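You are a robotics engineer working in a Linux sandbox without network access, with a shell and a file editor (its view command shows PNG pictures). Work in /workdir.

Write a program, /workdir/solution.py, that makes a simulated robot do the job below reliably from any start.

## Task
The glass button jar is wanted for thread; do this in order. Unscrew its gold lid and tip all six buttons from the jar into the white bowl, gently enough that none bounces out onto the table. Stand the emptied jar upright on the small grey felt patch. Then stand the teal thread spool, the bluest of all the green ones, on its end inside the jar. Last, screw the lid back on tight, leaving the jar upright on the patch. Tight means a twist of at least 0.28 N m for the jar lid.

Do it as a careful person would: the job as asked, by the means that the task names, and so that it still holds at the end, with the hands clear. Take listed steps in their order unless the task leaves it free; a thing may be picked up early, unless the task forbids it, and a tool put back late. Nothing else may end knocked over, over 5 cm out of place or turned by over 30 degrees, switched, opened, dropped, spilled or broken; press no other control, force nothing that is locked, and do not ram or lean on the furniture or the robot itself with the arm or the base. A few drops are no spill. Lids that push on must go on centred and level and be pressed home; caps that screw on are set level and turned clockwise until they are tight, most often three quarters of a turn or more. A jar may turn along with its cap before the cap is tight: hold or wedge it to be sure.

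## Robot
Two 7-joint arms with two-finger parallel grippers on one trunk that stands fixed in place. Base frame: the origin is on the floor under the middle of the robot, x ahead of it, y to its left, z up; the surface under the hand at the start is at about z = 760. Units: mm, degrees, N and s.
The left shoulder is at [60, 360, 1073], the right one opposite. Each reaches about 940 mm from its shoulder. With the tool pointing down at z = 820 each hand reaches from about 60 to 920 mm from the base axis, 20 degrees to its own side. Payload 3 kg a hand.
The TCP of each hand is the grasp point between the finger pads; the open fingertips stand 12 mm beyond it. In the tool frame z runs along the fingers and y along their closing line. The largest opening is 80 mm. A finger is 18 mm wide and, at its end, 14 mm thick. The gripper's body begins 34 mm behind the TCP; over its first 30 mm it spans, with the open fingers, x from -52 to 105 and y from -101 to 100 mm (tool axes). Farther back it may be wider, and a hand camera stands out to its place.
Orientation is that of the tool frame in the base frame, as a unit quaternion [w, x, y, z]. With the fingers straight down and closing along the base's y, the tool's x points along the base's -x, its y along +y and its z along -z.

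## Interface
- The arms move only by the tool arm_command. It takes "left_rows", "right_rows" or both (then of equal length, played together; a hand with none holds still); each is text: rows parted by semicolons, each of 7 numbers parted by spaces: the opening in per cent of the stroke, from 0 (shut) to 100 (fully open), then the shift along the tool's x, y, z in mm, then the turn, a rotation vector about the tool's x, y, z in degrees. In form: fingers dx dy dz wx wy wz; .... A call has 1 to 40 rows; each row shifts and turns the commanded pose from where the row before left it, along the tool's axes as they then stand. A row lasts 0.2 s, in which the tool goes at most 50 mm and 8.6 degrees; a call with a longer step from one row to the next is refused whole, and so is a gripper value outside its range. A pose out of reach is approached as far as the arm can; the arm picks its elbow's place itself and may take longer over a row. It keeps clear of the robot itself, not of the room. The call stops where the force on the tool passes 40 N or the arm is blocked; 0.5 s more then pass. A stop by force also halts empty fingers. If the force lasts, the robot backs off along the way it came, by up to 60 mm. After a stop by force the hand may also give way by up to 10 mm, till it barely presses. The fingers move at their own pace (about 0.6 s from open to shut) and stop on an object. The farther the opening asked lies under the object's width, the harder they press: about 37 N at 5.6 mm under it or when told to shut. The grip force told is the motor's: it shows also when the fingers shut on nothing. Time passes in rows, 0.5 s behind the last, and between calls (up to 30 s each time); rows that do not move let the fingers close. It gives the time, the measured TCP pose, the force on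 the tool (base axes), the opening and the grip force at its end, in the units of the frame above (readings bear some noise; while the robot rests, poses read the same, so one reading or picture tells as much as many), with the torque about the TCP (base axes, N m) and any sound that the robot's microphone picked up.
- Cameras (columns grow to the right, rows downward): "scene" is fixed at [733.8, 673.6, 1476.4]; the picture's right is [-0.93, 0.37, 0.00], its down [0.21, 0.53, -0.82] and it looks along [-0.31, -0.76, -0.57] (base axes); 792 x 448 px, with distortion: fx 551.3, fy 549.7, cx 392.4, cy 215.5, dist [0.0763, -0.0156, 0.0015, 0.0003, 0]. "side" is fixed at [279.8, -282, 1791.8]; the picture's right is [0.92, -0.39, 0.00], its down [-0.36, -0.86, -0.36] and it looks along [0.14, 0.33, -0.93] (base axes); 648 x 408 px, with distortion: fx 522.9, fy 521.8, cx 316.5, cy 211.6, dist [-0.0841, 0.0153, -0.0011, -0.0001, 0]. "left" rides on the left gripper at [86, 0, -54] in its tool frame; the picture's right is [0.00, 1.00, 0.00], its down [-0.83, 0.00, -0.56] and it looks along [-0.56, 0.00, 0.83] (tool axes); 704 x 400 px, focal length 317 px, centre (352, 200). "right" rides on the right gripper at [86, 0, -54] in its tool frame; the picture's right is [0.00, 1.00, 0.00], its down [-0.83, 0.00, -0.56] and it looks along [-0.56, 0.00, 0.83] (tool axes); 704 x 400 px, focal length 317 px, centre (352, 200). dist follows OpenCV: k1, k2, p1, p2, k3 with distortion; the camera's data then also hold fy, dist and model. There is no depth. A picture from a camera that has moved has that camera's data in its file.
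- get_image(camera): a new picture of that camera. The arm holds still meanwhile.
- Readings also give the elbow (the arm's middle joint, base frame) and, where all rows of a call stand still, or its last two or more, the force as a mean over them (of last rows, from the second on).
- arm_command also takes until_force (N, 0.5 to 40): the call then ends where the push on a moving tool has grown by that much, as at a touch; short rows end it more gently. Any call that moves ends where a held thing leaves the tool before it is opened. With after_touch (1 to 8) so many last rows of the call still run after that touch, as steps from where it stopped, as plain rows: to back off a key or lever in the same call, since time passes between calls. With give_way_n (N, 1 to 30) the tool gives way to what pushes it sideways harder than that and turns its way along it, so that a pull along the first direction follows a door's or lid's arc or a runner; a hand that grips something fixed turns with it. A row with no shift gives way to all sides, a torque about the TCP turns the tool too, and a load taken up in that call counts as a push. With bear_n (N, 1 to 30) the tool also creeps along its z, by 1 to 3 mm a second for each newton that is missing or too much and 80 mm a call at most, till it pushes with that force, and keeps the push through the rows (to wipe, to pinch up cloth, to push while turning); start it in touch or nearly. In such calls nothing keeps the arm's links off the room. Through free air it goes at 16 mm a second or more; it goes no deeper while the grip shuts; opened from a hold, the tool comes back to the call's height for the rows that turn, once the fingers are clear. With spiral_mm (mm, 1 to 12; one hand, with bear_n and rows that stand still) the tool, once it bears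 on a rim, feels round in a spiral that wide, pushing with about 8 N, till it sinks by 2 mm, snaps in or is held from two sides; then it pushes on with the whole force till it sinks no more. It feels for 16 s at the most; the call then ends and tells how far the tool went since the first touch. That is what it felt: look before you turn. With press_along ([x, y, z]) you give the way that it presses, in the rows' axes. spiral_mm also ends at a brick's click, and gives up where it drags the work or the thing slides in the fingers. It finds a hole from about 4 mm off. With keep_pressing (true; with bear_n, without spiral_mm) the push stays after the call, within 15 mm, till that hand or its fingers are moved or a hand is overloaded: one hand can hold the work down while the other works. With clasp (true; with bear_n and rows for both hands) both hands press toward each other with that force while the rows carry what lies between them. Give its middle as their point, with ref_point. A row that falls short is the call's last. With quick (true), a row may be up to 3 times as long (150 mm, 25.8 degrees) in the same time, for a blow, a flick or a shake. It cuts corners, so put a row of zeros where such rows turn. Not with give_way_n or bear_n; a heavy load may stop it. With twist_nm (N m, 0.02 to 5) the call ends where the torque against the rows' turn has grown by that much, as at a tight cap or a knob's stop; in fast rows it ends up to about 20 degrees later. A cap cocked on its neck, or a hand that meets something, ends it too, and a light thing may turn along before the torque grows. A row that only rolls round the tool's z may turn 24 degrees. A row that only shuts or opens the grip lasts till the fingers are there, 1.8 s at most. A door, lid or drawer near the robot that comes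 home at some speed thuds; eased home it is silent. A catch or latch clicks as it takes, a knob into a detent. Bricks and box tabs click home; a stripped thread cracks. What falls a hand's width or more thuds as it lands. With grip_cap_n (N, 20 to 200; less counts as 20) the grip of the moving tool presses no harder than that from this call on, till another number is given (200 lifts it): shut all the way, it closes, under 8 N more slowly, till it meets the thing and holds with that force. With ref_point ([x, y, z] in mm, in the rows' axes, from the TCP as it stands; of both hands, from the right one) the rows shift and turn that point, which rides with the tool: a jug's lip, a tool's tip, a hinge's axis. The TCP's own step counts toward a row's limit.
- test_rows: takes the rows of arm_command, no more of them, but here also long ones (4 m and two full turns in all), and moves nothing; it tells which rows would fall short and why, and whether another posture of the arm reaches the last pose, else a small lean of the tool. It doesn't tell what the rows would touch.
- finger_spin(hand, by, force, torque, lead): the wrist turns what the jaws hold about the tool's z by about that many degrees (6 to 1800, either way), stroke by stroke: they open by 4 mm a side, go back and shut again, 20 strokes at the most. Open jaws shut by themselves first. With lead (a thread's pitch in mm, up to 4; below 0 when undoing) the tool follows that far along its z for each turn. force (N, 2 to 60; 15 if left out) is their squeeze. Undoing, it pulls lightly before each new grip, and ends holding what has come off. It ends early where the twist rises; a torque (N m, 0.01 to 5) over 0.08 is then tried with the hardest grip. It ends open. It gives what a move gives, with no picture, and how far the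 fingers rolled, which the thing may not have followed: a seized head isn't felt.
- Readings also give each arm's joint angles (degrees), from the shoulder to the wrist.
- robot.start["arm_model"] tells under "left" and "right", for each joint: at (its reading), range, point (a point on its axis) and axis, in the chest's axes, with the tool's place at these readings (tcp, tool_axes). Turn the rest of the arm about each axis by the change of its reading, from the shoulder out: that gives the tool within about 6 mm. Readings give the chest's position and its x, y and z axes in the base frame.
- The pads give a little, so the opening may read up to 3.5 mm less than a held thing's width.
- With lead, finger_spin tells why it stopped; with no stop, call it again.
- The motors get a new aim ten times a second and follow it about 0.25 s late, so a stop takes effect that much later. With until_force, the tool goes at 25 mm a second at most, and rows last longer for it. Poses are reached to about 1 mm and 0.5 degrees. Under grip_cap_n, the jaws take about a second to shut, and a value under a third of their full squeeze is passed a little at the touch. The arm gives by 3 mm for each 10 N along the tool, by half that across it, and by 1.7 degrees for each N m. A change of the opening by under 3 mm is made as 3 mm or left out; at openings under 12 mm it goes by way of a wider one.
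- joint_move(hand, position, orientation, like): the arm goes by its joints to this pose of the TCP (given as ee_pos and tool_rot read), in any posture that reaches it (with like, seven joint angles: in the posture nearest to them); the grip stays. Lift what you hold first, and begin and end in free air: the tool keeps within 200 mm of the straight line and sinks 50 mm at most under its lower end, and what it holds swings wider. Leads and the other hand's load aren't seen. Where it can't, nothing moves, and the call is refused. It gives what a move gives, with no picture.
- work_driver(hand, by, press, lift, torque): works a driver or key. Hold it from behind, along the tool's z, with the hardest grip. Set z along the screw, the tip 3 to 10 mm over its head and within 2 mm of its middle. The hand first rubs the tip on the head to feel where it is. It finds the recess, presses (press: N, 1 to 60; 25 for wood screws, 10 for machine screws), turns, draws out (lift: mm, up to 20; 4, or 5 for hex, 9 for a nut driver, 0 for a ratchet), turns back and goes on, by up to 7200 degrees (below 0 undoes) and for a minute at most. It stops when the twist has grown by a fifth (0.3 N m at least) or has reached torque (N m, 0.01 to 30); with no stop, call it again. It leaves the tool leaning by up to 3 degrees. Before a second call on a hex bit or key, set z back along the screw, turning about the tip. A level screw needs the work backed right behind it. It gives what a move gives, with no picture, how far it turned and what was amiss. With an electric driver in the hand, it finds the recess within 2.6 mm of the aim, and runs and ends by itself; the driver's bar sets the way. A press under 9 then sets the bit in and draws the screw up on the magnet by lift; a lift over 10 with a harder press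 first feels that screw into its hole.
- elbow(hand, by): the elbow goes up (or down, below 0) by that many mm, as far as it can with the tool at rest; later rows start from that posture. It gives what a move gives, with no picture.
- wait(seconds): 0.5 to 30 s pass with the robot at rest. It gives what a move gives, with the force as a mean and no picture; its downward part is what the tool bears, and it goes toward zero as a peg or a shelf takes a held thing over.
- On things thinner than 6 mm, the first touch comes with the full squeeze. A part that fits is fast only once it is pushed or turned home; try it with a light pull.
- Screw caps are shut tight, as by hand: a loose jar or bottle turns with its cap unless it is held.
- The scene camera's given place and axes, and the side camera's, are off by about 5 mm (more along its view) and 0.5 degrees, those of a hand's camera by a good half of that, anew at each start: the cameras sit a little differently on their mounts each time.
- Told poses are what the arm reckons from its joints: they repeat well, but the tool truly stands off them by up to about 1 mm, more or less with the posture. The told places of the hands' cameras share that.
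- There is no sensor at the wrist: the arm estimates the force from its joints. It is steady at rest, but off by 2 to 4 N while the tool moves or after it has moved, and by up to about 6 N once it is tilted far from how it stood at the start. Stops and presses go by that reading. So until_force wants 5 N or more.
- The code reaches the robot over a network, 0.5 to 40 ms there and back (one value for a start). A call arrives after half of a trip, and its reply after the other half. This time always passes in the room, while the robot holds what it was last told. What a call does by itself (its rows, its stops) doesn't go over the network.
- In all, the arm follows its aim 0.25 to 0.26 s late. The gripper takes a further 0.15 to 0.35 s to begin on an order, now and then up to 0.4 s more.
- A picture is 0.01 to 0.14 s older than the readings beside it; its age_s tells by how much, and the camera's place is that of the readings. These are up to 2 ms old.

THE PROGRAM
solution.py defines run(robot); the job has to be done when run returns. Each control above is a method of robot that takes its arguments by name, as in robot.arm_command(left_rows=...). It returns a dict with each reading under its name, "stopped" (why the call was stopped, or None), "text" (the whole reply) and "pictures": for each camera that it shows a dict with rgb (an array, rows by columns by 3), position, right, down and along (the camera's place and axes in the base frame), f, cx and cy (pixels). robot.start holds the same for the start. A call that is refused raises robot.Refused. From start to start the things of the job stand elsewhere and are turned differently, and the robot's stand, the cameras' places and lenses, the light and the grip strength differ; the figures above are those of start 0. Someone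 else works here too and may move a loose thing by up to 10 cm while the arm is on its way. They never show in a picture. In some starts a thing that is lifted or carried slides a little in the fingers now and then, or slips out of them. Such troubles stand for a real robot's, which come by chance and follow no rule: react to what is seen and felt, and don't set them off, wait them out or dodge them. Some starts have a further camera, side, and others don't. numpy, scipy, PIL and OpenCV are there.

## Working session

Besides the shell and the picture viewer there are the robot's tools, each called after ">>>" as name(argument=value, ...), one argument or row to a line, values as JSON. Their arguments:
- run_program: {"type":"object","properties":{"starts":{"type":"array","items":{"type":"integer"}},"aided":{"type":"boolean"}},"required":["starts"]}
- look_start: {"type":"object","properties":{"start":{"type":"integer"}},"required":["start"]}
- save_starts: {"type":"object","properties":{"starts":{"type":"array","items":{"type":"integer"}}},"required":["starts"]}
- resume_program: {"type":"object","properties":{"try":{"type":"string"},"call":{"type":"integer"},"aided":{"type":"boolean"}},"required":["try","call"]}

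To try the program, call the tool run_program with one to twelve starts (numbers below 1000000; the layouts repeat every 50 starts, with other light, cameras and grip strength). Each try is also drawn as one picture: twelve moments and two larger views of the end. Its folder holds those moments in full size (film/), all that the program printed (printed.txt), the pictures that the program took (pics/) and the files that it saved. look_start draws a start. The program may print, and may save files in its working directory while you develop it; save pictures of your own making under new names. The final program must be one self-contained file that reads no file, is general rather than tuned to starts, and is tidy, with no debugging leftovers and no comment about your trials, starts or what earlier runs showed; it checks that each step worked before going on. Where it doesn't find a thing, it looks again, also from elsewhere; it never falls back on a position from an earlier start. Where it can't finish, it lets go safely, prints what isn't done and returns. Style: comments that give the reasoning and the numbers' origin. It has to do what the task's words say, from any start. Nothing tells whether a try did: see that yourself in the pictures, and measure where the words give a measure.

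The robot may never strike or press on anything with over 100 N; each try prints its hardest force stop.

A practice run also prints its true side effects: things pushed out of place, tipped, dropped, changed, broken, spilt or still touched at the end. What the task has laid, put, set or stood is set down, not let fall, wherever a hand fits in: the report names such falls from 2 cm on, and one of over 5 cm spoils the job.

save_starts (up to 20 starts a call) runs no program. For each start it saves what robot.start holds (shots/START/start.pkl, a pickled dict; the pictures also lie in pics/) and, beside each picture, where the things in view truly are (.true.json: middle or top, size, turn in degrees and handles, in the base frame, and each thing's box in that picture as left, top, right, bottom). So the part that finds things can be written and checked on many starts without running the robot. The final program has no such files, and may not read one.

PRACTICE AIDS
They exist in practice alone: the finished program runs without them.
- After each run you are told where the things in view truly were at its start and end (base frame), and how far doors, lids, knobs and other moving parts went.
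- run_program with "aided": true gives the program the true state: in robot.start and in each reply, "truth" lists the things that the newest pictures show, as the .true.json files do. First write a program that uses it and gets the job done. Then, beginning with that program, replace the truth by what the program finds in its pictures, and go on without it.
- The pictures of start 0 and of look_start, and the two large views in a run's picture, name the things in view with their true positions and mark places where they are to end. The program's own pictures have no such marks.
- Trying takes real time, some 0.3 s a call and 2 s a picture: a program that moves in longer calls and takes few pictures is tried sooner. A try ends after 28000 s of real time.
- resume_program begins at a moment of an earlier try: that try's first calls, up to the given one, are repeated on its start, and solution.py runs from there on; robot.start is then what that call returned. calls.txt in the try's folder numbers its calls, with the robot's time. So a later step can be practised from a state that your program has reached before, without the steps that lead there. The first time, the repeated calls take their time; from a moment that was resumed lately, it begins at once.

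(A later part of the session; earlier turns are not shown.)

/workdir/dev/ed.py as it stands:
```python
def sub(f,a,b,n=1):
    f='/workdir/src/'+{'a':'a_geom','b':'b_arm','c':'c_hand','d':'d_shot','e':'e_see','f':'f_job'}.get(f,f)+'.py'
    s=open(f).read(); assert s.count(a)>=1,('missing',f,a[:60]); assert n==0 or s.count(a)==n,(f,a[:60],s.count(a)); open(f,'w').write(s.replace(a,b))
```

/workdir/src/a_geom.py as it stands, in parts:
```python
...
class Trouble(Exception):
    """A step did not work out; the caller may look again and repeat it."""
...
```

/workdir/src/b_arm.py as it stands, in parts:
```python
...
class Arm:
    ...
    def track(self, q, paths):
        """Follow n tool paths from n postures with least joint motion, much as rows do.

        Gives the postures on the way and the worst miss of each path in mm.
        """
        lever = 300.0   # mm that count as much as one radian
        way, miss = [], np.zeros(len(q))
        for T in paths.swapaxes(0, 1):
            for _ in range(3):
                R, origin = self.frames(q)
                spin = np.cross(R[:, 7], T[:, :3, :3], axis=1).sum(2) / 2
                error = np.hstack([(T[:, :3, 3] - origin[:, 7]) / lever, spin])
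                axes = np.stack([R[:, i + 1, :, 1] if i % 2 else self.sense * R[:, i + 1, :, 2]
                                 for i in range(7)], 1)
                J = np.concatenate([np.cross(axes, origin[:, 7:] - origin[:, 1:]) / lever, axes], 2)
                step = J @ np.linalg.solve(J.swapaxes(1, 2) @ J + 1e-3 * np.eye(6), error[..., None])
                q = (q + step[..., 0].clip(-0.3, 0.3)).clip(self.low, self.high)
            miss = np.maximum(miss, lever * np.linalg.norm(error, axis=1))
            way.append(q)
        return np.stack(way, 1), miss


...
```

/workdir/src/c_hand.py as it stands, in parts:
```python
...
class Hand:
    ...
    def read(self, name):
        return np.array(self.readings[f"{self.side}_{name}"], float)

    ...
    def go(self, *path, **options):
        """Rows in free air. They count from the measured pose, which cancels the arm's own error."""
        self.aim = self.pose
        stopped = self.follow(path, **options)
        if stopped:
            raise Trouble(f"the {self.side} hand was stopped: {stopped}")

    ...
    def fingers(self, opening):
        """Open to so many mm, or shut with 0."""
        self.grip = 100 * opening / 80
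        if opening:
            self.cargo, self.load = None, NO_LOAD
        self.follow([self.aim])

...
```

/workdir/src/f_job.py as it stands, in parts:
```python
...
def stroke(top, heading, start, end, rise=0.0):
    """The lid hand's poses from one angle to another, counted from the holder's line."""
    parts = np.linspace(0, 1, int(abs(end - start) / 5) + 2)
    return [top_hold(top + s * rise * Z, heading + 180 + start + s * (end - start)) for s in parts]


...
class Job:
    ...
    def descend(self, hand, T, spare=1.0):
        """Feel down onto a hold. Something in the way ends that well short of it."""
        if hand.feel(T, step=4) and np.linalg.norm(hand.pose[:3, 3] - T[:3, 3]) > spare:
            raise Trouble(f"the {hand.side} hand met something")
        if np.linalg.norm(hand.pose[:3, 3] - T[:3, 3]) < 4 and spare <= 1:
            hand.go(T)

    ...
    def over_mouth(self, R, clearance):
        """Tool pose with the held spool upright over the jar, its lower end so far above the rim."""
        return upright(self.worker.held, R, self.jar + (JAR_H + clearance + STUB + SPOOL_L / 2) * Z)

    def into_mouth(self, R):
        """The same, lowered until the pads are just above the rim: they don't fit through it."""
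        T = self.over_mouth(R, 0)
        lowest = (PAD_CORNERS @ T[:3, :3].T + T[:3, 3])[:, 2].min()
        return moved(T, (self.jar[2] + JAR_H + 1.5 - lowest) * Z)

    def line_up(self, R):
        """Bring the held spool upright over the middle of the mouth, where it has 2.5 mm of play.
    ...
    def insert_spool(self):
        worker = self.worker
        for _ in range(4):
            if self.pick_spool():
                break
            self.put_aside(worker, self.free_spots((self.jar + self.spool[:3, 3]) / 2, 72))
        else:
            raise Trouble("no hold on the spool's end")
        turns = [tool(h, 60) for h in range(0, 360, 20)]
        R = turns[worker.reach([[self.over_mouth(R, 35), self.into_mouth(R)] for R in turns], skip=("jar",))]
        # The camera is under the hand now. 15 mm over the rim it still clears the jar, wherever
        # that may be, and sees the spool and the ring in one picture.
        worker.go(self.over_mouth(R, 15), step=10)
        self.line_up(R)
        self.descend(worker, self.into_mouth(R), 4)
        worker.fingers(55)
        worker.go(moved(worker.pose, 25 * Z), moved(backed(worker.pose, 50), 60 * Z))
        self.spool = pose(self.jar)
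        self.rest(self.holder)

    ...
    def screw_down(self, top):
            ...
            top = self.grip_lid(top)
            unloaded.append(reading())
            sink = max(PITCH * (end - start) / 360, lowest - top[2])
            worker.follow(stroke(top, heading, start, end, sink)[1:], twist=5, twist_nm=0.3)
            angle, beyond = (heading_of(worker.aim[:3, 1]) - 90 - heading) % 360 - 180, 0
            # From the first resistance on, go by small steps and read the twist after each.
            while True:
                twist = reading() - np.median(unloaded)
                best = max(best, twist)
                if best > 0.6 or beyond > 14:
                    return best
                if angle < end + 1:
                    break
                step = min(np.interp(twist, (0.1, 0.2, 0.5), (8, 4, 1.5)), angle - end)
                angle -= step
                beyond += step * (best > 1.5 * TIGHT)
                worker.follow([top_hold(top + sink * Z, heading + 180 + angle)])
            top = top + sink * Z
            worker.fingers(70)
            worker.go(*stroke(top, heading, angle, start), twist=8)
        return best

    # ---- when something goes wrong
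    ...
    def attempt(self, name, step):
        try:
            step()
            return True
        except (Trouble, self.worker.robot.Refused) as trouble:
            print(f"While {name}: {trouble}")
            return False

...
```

```bash
cd /workdir && python3 - <<'P'
exec(open('dev/ed.py').read())
sub('f','''                best = max(best, twist)
                if best > 0.6 or beyond > 14:
                    return best
                if angle < end + 1:
                    break
''','''                best = max(best, twist)
                tight = best > 0.6 or beyond > 14
                if tight or angle < end + 1:
                    break
''')
sub('f','''            worker.go(*stroke(top, heading, angle, start), twist=8)
        return best
''','''            worker.go(*stroke(top, heading, angle, start), twist=8)   # from here it can also rise as it came
            if tight:
                break
        return best
''')
sub('f','''        worker.go(self.over_mouth(R, 15), step=10)
        self.line_up(R)
        self.descend(worker, self.into_mouth(R), 4)
        worker.fingers(55)
''','''        for _ in range(3):
            worker.go(self.over_mouth(R, 15), step=10)
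            self.line_up(R)
            if self.attempt("lowering the spool", lambda: self.descend(worker, self.into_mouth(R), 4)):
                break
        else:
            raise Trouble("the spool does not go through the mouth")
        worker.fingers(55)
''')
P
cat src/a_geom.py src/b_arm.py
```

```text
"""Empty the button jar into the bowl, stand it on the felt, put the teal spool in and close it.

The holder, as a rule the right hand, takes the jar from the side and pours. The worker, the other
hand, deals with the lid and the spool.
Things are found with the two hand cameras and looked at again just before they are touched.
Units are mm, degrees and N; a pose is a 4 x 4 matrix in the base frame.
"""
from collections import namedtuple

import cv2
import numpy as np
from scipy import ndimage
from scipy.optimize import least_squares
from scipy.spatial.distance import cdist
from scipy.spatial.transform import Rotation

# Sizes of the things, as measured on them. Heights on the jar count from its base.
TABLE = 760.0
JAR_R, JAR_H, JAR_FLOOR = 32.0, 98.0, 4.0
RING_R, RING_H = 25.4, 82.0          # centre line of the gold ring that stays on the neck
LID_R, LID_H, LID_TOP = 27.0, 15.0, 101.0
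BOWL_R, BOWL_H = 60.0, 51.0
FELT_SIZE, FELT_H = (103.0, 73.0), 3.0
SPOOL_R, SPOOL_L, STUB = 17.5, 49.0, 3.5   # wound body, and the core that stands out at each end
X, Y, Z = np.eye(3)


class Trouble(Exception):
    """A step did not work out; the caller may look again and repeat it."""


# ---------------------------------------------------------------- geometry

def unit(v):
    return v / np.linalg.norm(v, axis=-1, keepdims=True)


def turn(axis, degrees):
    return Rotation.from_rotvec(np.radians(degrees) * np.asarray(axis, float)).as_matrix()


def toward(heading):
    return turn(Z, heading) @ X


def heading_of(v):
    return np.degrees(np.arctan2(v[1], v[0]))


def angle_between(a, b):
    return np.degrees(np.arctan2(np.linalg.norm(np.cross(a, b)), a @ b))


def swing(a, b):
    """The smallest rotation that takes direction a to direction b."""
    return Rotation.align_vectors([b], [a])[0].as_matrix()


def at_height(p, z):
    return np.array([p[0], p[1], z], float)


def apart(a, b):
    """Distance as seen from above."""
    return np.linalg.norm(np.asarray(a)[..., :2] - np.asarray(b)[..., :2], axis=-1)


def pose(p, R=None):
    T = np.eye(4)
    T[:3, 3] = p
    if R is not None:
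        T[:3, :3] = R
    return T


def moved(T, shift):
    return pose(T[:3, 3] + shift, T[:3, :3])


def backed(T, distance):
    """A tool pose drawn back along its fingers."""
    return moved(T, -distance * T[:3, 2])


def spun(T, centre, degrees):
    """T turned about the vertical through centre."""
    return pose(centre, turn(Z, degrees)) @ pose(-np.asarray(centre)) @ T


def tool(heading, lean=0.0):
    """Tool orientation: fingers swung from straight down toward heading by lean.

    With a positive lean the hand's camera is on the lower side, with a negative one on top.
    """
    return turn(Z, heading) @ turn(Y, -lean) @ np.diag([-1.0, 1.0, -1.0])


def densify(poses, step, twist):
    """The poses with enough others between them that no step is over step mm or twist degrees."""
    out = [poses[0]]
    for a, b in zip(poses, poses[1:]):
        shift = b[:3, 3] - a[:3, 3]
        spin = Rotation.from_matrix(a[:3, :3].T @ b[:3, :3]).as_rotvec(degrees=True)
        n = max(1, int(np.ceil(max(np.linalg.norm(shift) / step, np.linalg.norm(spin) / twist) - 1e-6)))
        parts = np.arange(1, n + 1)[:, None] / n
        turns = Rotation.from_rotvec(parts * spin, degrees=True).as_matrix()
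        out += [pose(a[:3, 3] + s * shift, a[:3, :3] @ R) for s, R in zip(parts, turns)]
    return out


# ---------------------------------------------------------------- arm model

# Link offsets, from the joint points of robot.start["arm_model"].
UPPER_ARM = np.array([82.5, 0.0, 316.0])
FOREARM = np.array([-82.5, 0.0, 384.0])
WRIST = np.array([-88.0, 0.0, 207.0])

# Balls that cover the arm: link, centre in that link's frame, radius. Link 7 is the tool frame,
# with the gripper's body, the box on its back, the camera with its stalk, and the fingers.
BALLS = np.array(
    [(0, 0, 0, -260, 100), (0, 0, 0, -150, 70), (1, 0, -65, 0, 65), (2, 0, 65, 0, 65),
     (2, 0, 30, 100, 62), (2, 0, 0, 190, 60), (3, 30, 20, 270, 60), (3, 82, 50, 316, 60),
     (4, 0, -50, 0, 60), (4, -52, -20, 64, 60), (5, 0, 0, -230, 58), (5, 0, 40, -160, 50),
     (5, 0, 75, -90, 42), (5, 0, 75, 0, 56), (6, 0, 0, 0, 52), (6, -88, 0, 0, 48),
     (6, -88, 0, -40, 48), (7, 0, 0, -135, 47), (7, 0, -70, -135, 27), (7, 0, 75, -115, 22)]
    + [(7, 0, y, z, 24) for y in (-80, -40, 0, 40, 80) for z in (-54, -90)]
    + [(7, -34, 0, -60, 22), (7, 93, 0, -68, 22), (7, 55, 0, -85, 12)]
    + [(7, 0, y, -8, 22) for y in (-47, 0, 47)], float)
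LINK = BALLS[:, 0].astype(int)
BULK = np.flatnonzero(LINK > 1)[:-3]   # all that moves, but for the fingers
NO_LOAD = np.zeros((0, 4))


def about(axis, angles):
    """Rotations about one coordinate axis, for an array of angles in radians."""
    angles = np.asarray(angles, float)
    i, j = (axis + 1) % 3, (axis + 2) % 3
    R = np.zeros(angles.shape + (3, 3))
    R[..., axis, axis] = 1
    R[..., i, i] = R[..., j, j] = np.cos(angles)
    R[..., j, i] = np.sin(angles)
    R[..., i, j] = -R[..., j, i]
    return R


def wrap(angle, middle=0.0):
    return (angle - middle + np.pi) % (2 * np.pi) - np.pi + middle


class Arm:
    """Kinematics of one arm. Joint angles are radians, and may come in arrays of any shape."""

    def __init__(self, start, side):
        model = start["arm_model"][side]
        self.shoulder = np.add(model["point"][0], start["chest position"])
        self.sense = np.sign(model["axis"][0][2])
        self.low, self.high = np.radians(model["range"]).T
        # With these link offsets the arm is at full stretch at 27 degrees of the elbow.
        self.low[3] = np.radians(25)

    def frames(self, q):
        R = np.broadcast_to(np.eye(3), q.shape[:-1] + (3, 3))
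        origin = np.broadcast_to(self.shoulder, q.shape[:-1] + (3,))
        turns, origins = [R], [origin]
        for i, offset in enumerate((None, None, None, UPPER_ARM, FOREARM, None, WRIST)):
            if offset is not None:
                origin = origin + R @ offset
            R = R @ (about(1, q[..., i]) if i % 2 else about(2, self.sense * q[..., i]))
            turns.append(R)
            origins.append(origin)
        return np.stack(turns, -3), np.stack(origins, -2)

    def tcp(self, q):
        R, origin = self.frames(q)
        return pose(origin[7], R[7])

    def balls(self, q, load=NO_LOAD):
        """Centres and radii of the arm's balls, followed by those of a load (tool frame)."""
        R, origin = self.frames(q)
        table = np.vstack([BALLS[:, 1:], load])
        link = np.append(LINK, np.full(len(load), 7))
        centres = origin[..., link, :] + np.einsum("...nij,nj->...ni", R[..., link, :, :], table[:, :3])
        return centres, table[:, 3]

    def room(self, q):
        """Degrees left to the nearest joint limit."""
        return np.degrees(np.minimum(q - self.low, self.high - q).min(-1))

    def postures(self, T, most=24):
        """Postures that reach T, in closed form for a sweep of the last joint."""
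        q7 = np.arange(self.low[6], self.high[6], np.radians(3))
        R6 = T[:3, :3] @ about(2, -self.sense * q7)
        reach = T[:3, 3] - R6 @ WRIST - self.shoulder
        a, b = np.linalg.norm(UPPER_ARM), np.linalg.norm(FOREARM)
        cosine = ((reach ** 2).sum(1) - a * a - b * b) / (2 * a * b)
        q4 = (np.arccos(cosine.clip(-1, 1)) + np.arctan2(UPPER_ARM[0], UPPER_ARM[2])
              - np.arctan2(FOREARM[0], FOREARM[2]))
        # The shoulder-to-wrist vector in frames 4 and 6 fixes the two joints between them.
        v4 = about(1, -q4) @ UPPER_ARM + FOREARM
        v6 = np.einsum("nji,nj->ni", R6, reach)
        sine = -v6[:, 1] / v4[:, 0]
        real = (abs(cosine) < 1) & (abs(sine) < 1)
        q4, q7, R6, v4, v6, sine = (x[real] for x in (q4, q7, R6, v4, v6, sine))
        found = []
        for q5 in (np.arcsin(sine), np.pi - np.arcsin(sine)):
            q6 = wrap(np.arctan2(v4[:, 0] * np.cos(q5), v4[:, 2]) - np.arctan2(v6[:, 0], v6[:, 2]),
                      (self.low[5] + self.high[5]) / 2)
            R3 = R6 @ about(1, -q6) @ about(2, -q5) @ about(1, -q4)
            for k in (1, -1):
                q1 = self.sense * np.arctan2(k * R3[:, 1, 2], k * R3[:, 0, 2])
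                q2 = k * np.arccos(R3[:, 2, 2].clip(-1, 1))
                q3 = self.sense * np.arctan2(k * R3[:, 2, 1], -k * R3[:, 2, 0])
                found.append(np.stack([q1, q2, q3, q4, self.sense * wrap(q5), q6, q7], 1))
        q = np.concatenate(found)
        q = q[(self.room(q) > 3) & (abs(q[:, 2]) < np.radians(100))]   # elbow not folded under
        return q[::int(np.ceil(len(q) / most)) or 1]

    def track(self, q, paths):
        """Follow n tool paths from n postures with least joint motion, much as rows do.

        Gives the postures on the way and the worst miss of each path in mm.
        """
        lever = 300.0   # mm that count as much as one radian
        way, miss = [], np.zeros(len(q))
        for T in paths.swapaxes(0, 1):
            for _ in range(3):
                R, origin = self.frames(q)
                spin = np.cross(R[:, 7], T[:, :3, :3], axis=1).sum(2) / 2
                error = np.hstack([(T[:, :3, 3] - origin[:, 7]) / lever, spin])
                axes = np.stack([R[:, i + 1, :, 1] if i % 2 else self.sense * R[:, i + 1, :, 2]
                                 for i in range(7)], 1)
                J = np.concatenate([np.cross(axes, origin[:, 7:] - origin[:, 1:]) / lever, axes], 2)
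                step = J @ np.linalg.solve(J.swapaxes(1, 2) @ J + 1e-3 * np.eye(6), error[..., None])
                q = (q + step[..., 0].clip(-0.3, 0.3)).clip(self.low, self.high)
            miss = np.maximum(miss, lever * np.linalg.norm(error, axis=1))
            way.append(q)
        return np.stack(way, 1), miss


# ---------------------------------------------------------------- the room

GRID_ORIGIN = np.array([100.0, -700.0])   # the map covers what the arms can reach of the table
GRID_SHAPE, CELL = (190, 290), 5.0


def grid_points():
    cells = np.stack(np.indices(GRID_SHAPE), -1)
    return np.dstack([GRID_ORIGIN + CELL * cells, np.full(GRID_SHAPE, TABLE)])


def cell_of(p):
    return tuple(np.rint((p[:2] - GRID_ORIGIN) / CELL).astype(int).clip(0, np.array(GRID_SHAPE) - 1))


class World:
    """What the arms have to keep off: the job's things as upright cylinders, and the clutter."""

    def __init__(self):
        self.things = {}                     # name: (foot, radius, height)
        self.bare = np.zeros(GRID_SHAPE)     # mm from each cell to the end of the bare table
        self.heights = np.zeros(GRID_SHAPE)  # height of the clutter on each cell
        self.field = None                    # mm from each voxel to the clutter

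    def set_clutter(self, heights):
        self.heights = heights
        coarse = ndimage.maximum_filter(heights, 2)[::2, ::2]
        solid = coarse[..., None] > np.maximum(2 * CELL * np.arange(50), 8)
        self.field = ndimage.distance_transform_edt(~solid, 2 * CELL).astype(np.float32)

    def add_clutter(self, points):
        near = np.any([apart(grid_points(), p) < 40 for p in points], 0)
        self.set_clutter(np.maximum(self.heights, near * (points[:, 2].mean() - TABLE)))

    def clutter_gap(self, points):
        if self.field is None:
            return np.full(points.shape[:-1], np.inf)
        index = np.rint((points - at_height(GRID_ORIGIN, TABLE)) / (2 * CELL)).astype(int)
        inside = index.clip(0, np.array(self.field.shape) - 1)
        return self.field[tuple(np.moveaxis(inside, -1, 0))] + 2 * CELL * abs(index - inside).max(-1)

    def things_gap(self, points, skip):
        gap = np.full(points.shape[:-1], np.inf)
        for name, (foot, radius, height) in self.things.items():
            if name not in skip:
                beside, above = apart(points, foot) - radius, points[..., 2] - foot[2] - height
                gap = np.minimum(gap, np.hypot(beside.clip(0), above.clip(0)))
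        return gap
```

```bash
cd /workdir && cat src/c_hand.py src/d_shot.py
```

```text
# ---------------------------------------------------------------- one hand

def closeness(gap, margin):
    """Cost of coming nearer than margin: 0 outside it and 1 at contact."""
    return (1 - gap / margin).clip(0, 2.5) ** 2


class Hand:
    """Plans and makes the moves of one arm, and takes its pictures."""

    def __init__(self, robot, side, readings, world):
        self.robot, self.side, self.readings, self.world = robot, side, readings, world
        self.arm = Arm(robot.start, side)
        self.other = None
        out = np.sign(self.arm.shoulder[1])   # out of the way is high up and outside the shoulder
        self.rest_pose = pose((300, 500 * out, 1150), tool(20 * out, -25))
        self.cargo = None          # name of what is held,
        self.width = 0.0           # its width between the fingers,
        self.held = np.eye(4)      # its pose in the tool frame
        self.load = NO_LOAD        # and the balls that cover it
        self.grip = 100.0
        self.aim = self.pose   # rows count from the commanded pose, so it is tracked here
        self.mount = np.linalg.inv(self.pose) @ told_pose(robot.start["pictures"][side])
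        self.correction = None   # the camera's true place in its told frame, once measured
        self.gains = None

    def read(self, name):
        return np.array(self.readings[f"{self.side}_{name}"], float)

    @property
    def pose(self):
        return pose(self.read("ee_pos"), Rotation.from_quat(np.roll(self.read("tool_rot"), -1)).as_matrix())

    @property
    def q(self):
        return np.radians(self.read("joint angles"))

    def holds(self, width):
        """Whether the shut fingers rest on something this wide; pads give by up to 3.5 mm."""
        return width - 5 < self.read("opening") < width + 2.5

    # ---- planning

    def strain(self, way, skip=(), other_q=None, paired=False, load=None):
        """Cost of each of n sequences of postures; infinite where one collides or meets a limit.

        With paired, the two grippers may come close: the caller has laid them out to fit.
        """
        centres, radii = self.arm.balls(way, self.load if load is None else load)
        link = np.append(LINK, np.full(len(radii) - len(LINK), 7))
        things, height = self.world.things_gap(centres, skip), centres[..., 2] - TABLE
        things[..., BULK] -= 6           # the corners of the gripper's body stand out of its balls
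        height[..., len(LINK):] += 5     # a load may rest on the table
        gap = np.minimum(things, height)
        gap[..., link == 0] = np.inf
        others, other_radii = self.other.arm.balls(self.other.q if other_q is None else other_q,
                                                   self.other.load)
        between = (cdist(centres.reshape(-1, 3), others) - other_radii).reshape(gap.shape + (-1,))
        if paired:
            between[..., link == 7, np.argmax(LINK == 7):] = np.inf
        # joint_move refuses to bring the two forearms nearer than about 70 mm.
        forearms = between[..., (link > 2) & (link < 7), :][..., np.flatnonzero((LINK > 2) & (LINK < 7))].min((1, 2, 3))
        # The robot keeps its arms clear of its own body; 20 mm more stay out of that rule's way.
        own = np.linalg.norm(centres[..., link >= 6, None, :] - centres[..., None, link <= 3, :], axis=-1)
        gap[..., link >= 6] = np.minimum(gap[..., link >= 6], (own - radii[link <= 3]).min(-1) - 20)
        gap = np.minimum(gap, between.min(-1) - 5).min(1) - radii
        # The clutter map overstates what is there, so it makes a way dear but not impossible. Only
        # the fingers and small loads, which the caller places with more care, come close to it cheaply.
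        clutter = self.world.clutter_gap(centres).min(1) - radii
        bulky = np.append(BULK, np.arange(len(LINK), len(link)) if self.cargo == "jar" else BULK[:0])
        bulk = np.minimum(clutter, things.min(1) - radii - 4)[:, bulky]
        clutter = clutter[:, link > 1]
        room = self.arm.room(way).min(1)
        cost = (4 * closeness(room, 25) + 12 * closeness(forearms - 60, 45) + 0.5 * closeness(gap, 40).sum(1)
                + 0.7 * closeness(clutter, 30).sum(1) + 5 * closeness(bulk, 12).max(1) + (way[..., 2] ** 2).max(1))
        return np.where((room > 3) & (gap.min(1) > 0), cost, np.inf)

    def rank(self, paths, from_here=False, bias=None, **context):
        """The tool paths that the arm can follow, best first, as (cost, index, postures).

        Each starts in the posture that suits it best, or with from_here in the present one.
        """
        paths = [densify([self.pose] * from_here + list(path), 45, 12) for path in paths]
        length = max(map(len, paths), default=0)
        starts = [self.q[None] if from_here else self.arm.postures(path[0]) for path in paths]
        owner = np.repeat(np.arange(len(paths)), [len(s) for s in starts])
        if not len(owner):
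            return []
        padded = np.array([path + path[-1:] * (length - len(path)) for path in paths])
        way, miss = self.arm.track(np.concatenate(starts), padded[owner])
        way, owner = way[miss < 8], owner[miss < 8]
        if not len(owner):
            return []
        judged = way[:, 1:] if from_here else way
        cost = np.concatenate([self.strain(part, **context)
                               for part in np.array_split(judged, 1 + judged[..., 0].size // 2000)])
        cost += 0.15 * abs(way[:, 0] - self.q).sum(1) + 0.1 * abs(np.diff(way, axis=1)).sum((1, 2))
        if bias is not None:
            cost += np.array(bias)[owner]
        best = {}
        for i in np.argsort(cost):
            if np.isfinite(cost[i]):
                best.setdefault(owner[i], (cost[i], owner[i], way[i]))
        return list(best.values())

    def route(self, goal):
        """Postures that lead to goal in straight joint moves: directly, by one detour, or none."""
        def legs(vias, n):
            part = np.linspace(0, 1, n + 1)[1:, None]
            vias = vias[:, None]
            return np.concatenate([self.q + part * (vias - self.q), vias + part * (goal - vias)], 1)[:, cramped * n // 3:]

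        # An arm that stands too near a limit or a thing is let off for the first stretch.
        cramped = int(np.isinf(self.strain(self.q[None, None])[0]))
        middle = (self.q + goal) / 2
        n = int(np.degrees(abs(goal - self.q).max()) / 4) + 4
        ends = self.strain(np.array([[self.q, goal]]))[0]
        direct = self.strain(legs(middle[None], n))[0]
        if direct < min(ends, 10) + 1:
            return [goal]
        for spread in (0.35, 0.7, 1.1):
            vias = middle + spread * RANDOM.normal(size=(50, 7))
            vias[::2, 1] -= spread   # a shoulder drawn back lifts the whole arm
            vias = vias.clip(self.arm.low + 0.15, self.arm.high - 0.15)
            cost = np.concatenate([self.strain(legs(part, n + 10)) for part in np.array_split(vias, 5)])
            cost += 0.15 * (abs(vias - self.q) + abs(goal - vias) - abs(goal - self.q)).sum(1)
            if cost.min() < direct:
                return [vias[cost.argmin()], goal]
            if np.isfinite(direct):
                return [goal]
        return []

    # ---- moving

    def note(self, reply):
        self.readings.update(reply)
        if reply["stopped"]:   # a stop makes the measured poses of both hands the commanded ones
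            self.aim, self.other.aim = self.pose, self.other.pose
        return reply["stopped"]

    def try_travel(self, goal, T):
        """Go through free air to T in the posture goal, in hops short enough to keep to the route.

        Tells whether the arm got there.
        """
        hops = []
        for via in self.route(goal):
            last = hops[-1] if hops else self.q
            hops += list(np.linspace(last, via, int(np.degrees(abs(via - last).max()) / 50) + 2)[1:])
        missed = True
        for q in hops:
            before = self.q, self.pose
            # After a hop that the robot refused, the next one cuts a corner that has to be checked.
            if missed and q is not hops[0] and np.isinf(self.strain(np.linspace(self.q, q, 20)[None, 1:])[0]):
                break
            try:
                stopped, missed = self.hop(q, T if q is hops[-1] else self.arm.tcp(q)), False
            except self.robot.Refused:
                stopped, missed = None, True
            if stopped:
                if "force" in stopped:   # something unseen is there: back off, and go round it from now on
                    self.world.add_clutter(self.arm.balls(self.q)[0][LINK >= 6])
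                    self.hop(*before)
                raise Trouble(f"the {self.side} arm was stopped: {stopped}")
        # joint_move keeps the two hands farther apart than they need be; rows can go the last bit.
        if missed and abs(goal - self.q).max() < 1 and self.rank([[T]], from_here=True) and self.can_follow([T]):
            self.go(T, step=20)
            return True
        return not missed

    def hop(self, q, T):
        stopped = self.note(self.robot.joint_move(
            hand=self.side, position=T[:3, 3].tolist(), like=np.degrees(q).tolist(),
            orientation=np.roll(Rotation.from_matrix(T[:3, :3]).as_quat(), 1).tolist()))
        self.aim = self.pose
        return stopped

    def reach(self, paths, **context):
        """Go to the start of the best of these tool paths, and tell which one it is."""
        for _, index, way in self.rank(paths, **context)[:6]:
            if self.try_travel(way[0], paths[index][0]):
                return index
        raise Trouble(f"the {self.side} arm cannot get there")

    def rows(self, poses):
        steps = [np.linalg.inv(a) @ b for a, b in zip(poses, poses[1:])]
        return "; ".join(" ".join(f"{x:.3f}" for x in (
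            self.grip, *s[:3, 3], *Rotation.from_matrix(s[:3, :3]).as_rotvec(degrees=True))) for s in steps)

    def can_follow(self, path):
        """The robot's own verdict on a path; it picks the elbow's place, so it has the last word."""
        poses = densify([self.aim, *path], 60, 15)
        poses = [poses[i] for i in np.unique(np.linspace(0, len(poses) - 1, 41).round().astype(int))]
        return "fall short" not in self.robot.test_rows(**{f"{self.side}_rows": self.rows(poses)})["text"]

    def follow(self, path, step=30.0, twist=7.0, **options):
        """Run rows from the commanded pose through the path. Gives the reason of a stop, if any."""
        poses = densify([self.aim, *path], step, twist)
        for first in range(0, len(poses) - 1, 40):
            part = poses[first:first + 41]
            reply = self.robot.arm_command(**{f"{self.side}_rows": self.rows(part)}, **options)
            self.aim = part[-1]
            if self.note(reply):
                return reply["stopped"]
            if "out of reach" in reply["text"]:
                self.aim = self.pose
                if np.linalg.norm(self.aim[:3, 3] - part[-1][:3, 3]) > 4:
                    raise Trouble(f"the {self.side} arm fell short")
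        return None

    def go(self, *path, **options):
        """Rows in free air. They count from the measured pose, which cancels the arm's own error."""
        self.aim = self.pose
        stopped = self.follow(path, **options)
        if stopped:
            raise Trouble(f"the {self.side} hand was stopped: {stopped}")

    def shift(self, by, **options):
        self.go(moved(self.pose, by), **options)

    def feel(self, T, step=2.0, force=6.0):
        """Go slowly to T and tell whether something was touched first.

        The force reading wanders by 2 to 4 N in motion, so a touch needs more than that.
        """
        self.aim = self.pose
        return bool(self.follow([T], step=step, until_force=force))

    def fingers(self, opening):
        """Open to so many mm, or shut with 0."""
        self.grip = 100 * opening / 80
        if opening:
            self.cargo, self.load = None, NO_LOAD
        self.follow([self.aim])

    # ---- seeing

    def shoot(self):
        reply = self.robot.get_image(camera=self.side)
        self.readings.update({k: v for k, v in reply.items() if k != "pictures"})
        picture = reply["pictures"][self.side]
        if self.gains is None:   # the first picture is one of the open table
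            self.gains = table_tint(picture)
        shot = Shot(picture, np.eye(4) if self.correction is None else self.correction, self.gains)
        shot.hide_gripper(self.pose, self.read("opening"), 4 if self.correction is None else 2)
        return shot

    def hide_load(self, shot):
        if self.cargo:
            corners = np.vstack([self.load[:, :3] + self.load[:, 3:] * d for d in (X, Y, Z, -X, -Y, -Z)])
            shot.shown[shot.cover(corners @ self.pose[:3, :3].T + self.pose[:3, 3])] = 0

    def view(self, target, distance, heading, slant):
        """Tool pose from which the camera sees target, slant degrees off the vertical.

        The target lies 8 degrees above the picture's middle, away from the fingers.
        """
        sight = turn(Z, heading) @ turn(Y, -slant) @ -Z
        R = tool(heading, slant + 8 - angle_between(self.mount[:3, 2], Z))
        return pose(target - distance * sight - R @ self.mount[:3, 3], R)

    def look(self, target, distance, slants=(0, 15, -15, 30, -30), headings=range(0, 360, 30), avoid=()):
        """Take a picture of target from the handiest of these directions.

        The other arm should not stand in the line of sight, nor the camera at a place in avoid.
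        """
        views = [self.view(target, distance, h, s) for h in headings for s in slants]
        places = np.array([(T @ self.mount)[:3, 3] for T in views])
        others, radii = self.other.arm.balls(self.other.q, self.other.load)
        gaps = np.array([(cdist(np.linspace(p, target, 10), others) - radii).min() for p in places])
        repeats = sum(closeness(np.linalg.norm(places - p, axis=1), distance / 2) for p in avoid)
        self.reach([[T] for T in views], bias=8 * closeness(gaps, 70) + 8 * repeats)
        shot = self.shoot()
        shot.hide_gripper(self.other.pose, self.other.read("opening"), 4)
        self.other.hide_load(shot)
        return shot


RANDOM = np.random.default_rng(0)


# ---------------------------------------------------------------- pictures

def told_pose(picture):
    return pose(picture["position"], np.transpose([picture[k] for k in ("right", "down", "along")]))


def blur(image, sigma):
    return cv2.GaussianBlur(image, (0, 0), sigma)


def sample(image, uv):
    """Image values at pixel places; pixel (0, 0) has its middle at (0.5, 0.5)."""
    flat = (uv.reshape(-1, uv.shape[-2], 2) - 0.5).astype(np.float32)
    values = cv2.remap(image, flat, None, cv2.INTER_LINEAR, borderMode=cv2.BORDER_REPLICATE)
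    return values.reshape(uv.shape[:-1] + image.shape[2:])


def table_tint(picture):
    """Channel gains that make the table grey; it fills the brighter half of a view from above."""
    rgb = blur(picture["rgb"].astype(np.float32), 2).reshape(-1, 3)
    level = rgb.mean(1)
    colour = np.median(rgb[(level > np.median(level[rgb.max(1) < 245])) & (rgb.max(1) < 245)], 0)
    return (colour.mean() / colour).astype(np.float32)


class Shot:
    """One picture with its camera's place, white-balanced, and with hidden parts marked."""

    def __init__(self, picture, correction, gains):
        self.told = told_pose(picture)
        self.frame = self.told @ correction
        self.focal = np.array([picture["f"], picture.get("fy", picture["f"])], float)
        self.centre = np.array([picture["cx"], picture["cy"]], float)
        rgb = np.ascontiguousarray(picture["rgb"])
        if picture.get("dist") is not None:
            K = np.vstack([np.column_stack([np.diag(self.focal), self.centre]), Z])
            rgb = cv2.undistort(rgb, K, np.array(picture["dist"], float))
        # Balancing must not tint what is burnt out, so all channels are cut at the same level.
        self.rgb = np.minimum(rgb * gains, 255 * gains.min()).astype(np.float32)
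        self.shown = np.zeros(rgb.shape[:2], np.float32)
        self.shown[2:-2, 2:-2] = 1

    @property
    def place(self):
        return self.frame[:3, 3]

    def project(self, points):
        local = (points - self.place) @ self.frame[:3, :3]
        return self.centre + self.focal * local[..., :2] / np.maximum(local[..., 2:], 1)

    def hit(self, uv, z):
        """Where the lines of sight through these pixels meet the level z."""
        flat = (np.asarray(uv) - self.centre) / self.focal
        sight = np.concatenate([flat, np.ones_like(flat[..., :1])], -1) @ self.frame[:3, :3].T
        return self.place + sight * (z - self.place[2]) / np.minimum(sight[..., 2:], -1e-3)

    def cover(self, points):
        """Mask of the pixels inside the outline of a convex solid."""
        mask = np.zeros(self.shown.shape, np.uint8)
        if ((points - self.place) @ self.frame[:3, 2]).min() > 5:
            cv2.fillConvexPoly(mask, cv2.convexHull(self.project(points).astype(np.int32)), 1)
        return mask > 0

    def hide_gripper(self, T, opening, margin):
        """Mark what a gripper at T hides: pads, slanting shanks and body, grown by margin mm."""
        m, inner = margin, opening / 2
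        solids = [[(x, side * y, z) for x in (-9 - m, 9 + m) for y, z in section]
                  for side in (-1, 1) for section in (
                      [(y, z) for y in (inner - m, inner + 14 + m) for z in (12 + m, -8 - m)],
                      [(inner + 4 - m, -8), (inner + 16 + m, -4), (inner + 14 - m, -36), (inner + 38 + m, -36)])]
        solids.append([(x, y, z) for x in (-20, 20) for y in (-100, 100) for z in (-34, -110)])
        for solid in solids:
            self.shown[self.cover(np.array(solid) @ T[:3, :3].T + T[:3, 3])] = 0

    def plan(self, image, z, centre, reach, scale):
        """The image as seen straight from above at level z: values, where they are valid, places."""
        steps = np.arange(-reach, reach + scale, scale)
        points = np.dstack([*np.meshgrid(centre[0] + steps, centre[1] + steps, indexing="ij"),
                            np.full((len(steps),) * 2, z)])
        uv = self.project(points)
        return sample(image, uv), sample(self.shown, uv) > 0.99, points

    def tones(self, sigma):
        """Log brightness, and how yellow and how green each pixel is, free of the exposure."""
        r, g, b = np.log(blur(self.rgb, sigma) + 8).transpose(2, 0, 1)
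        return (r + g + b) / 3, (r + g) / 2 - b, g - r
```

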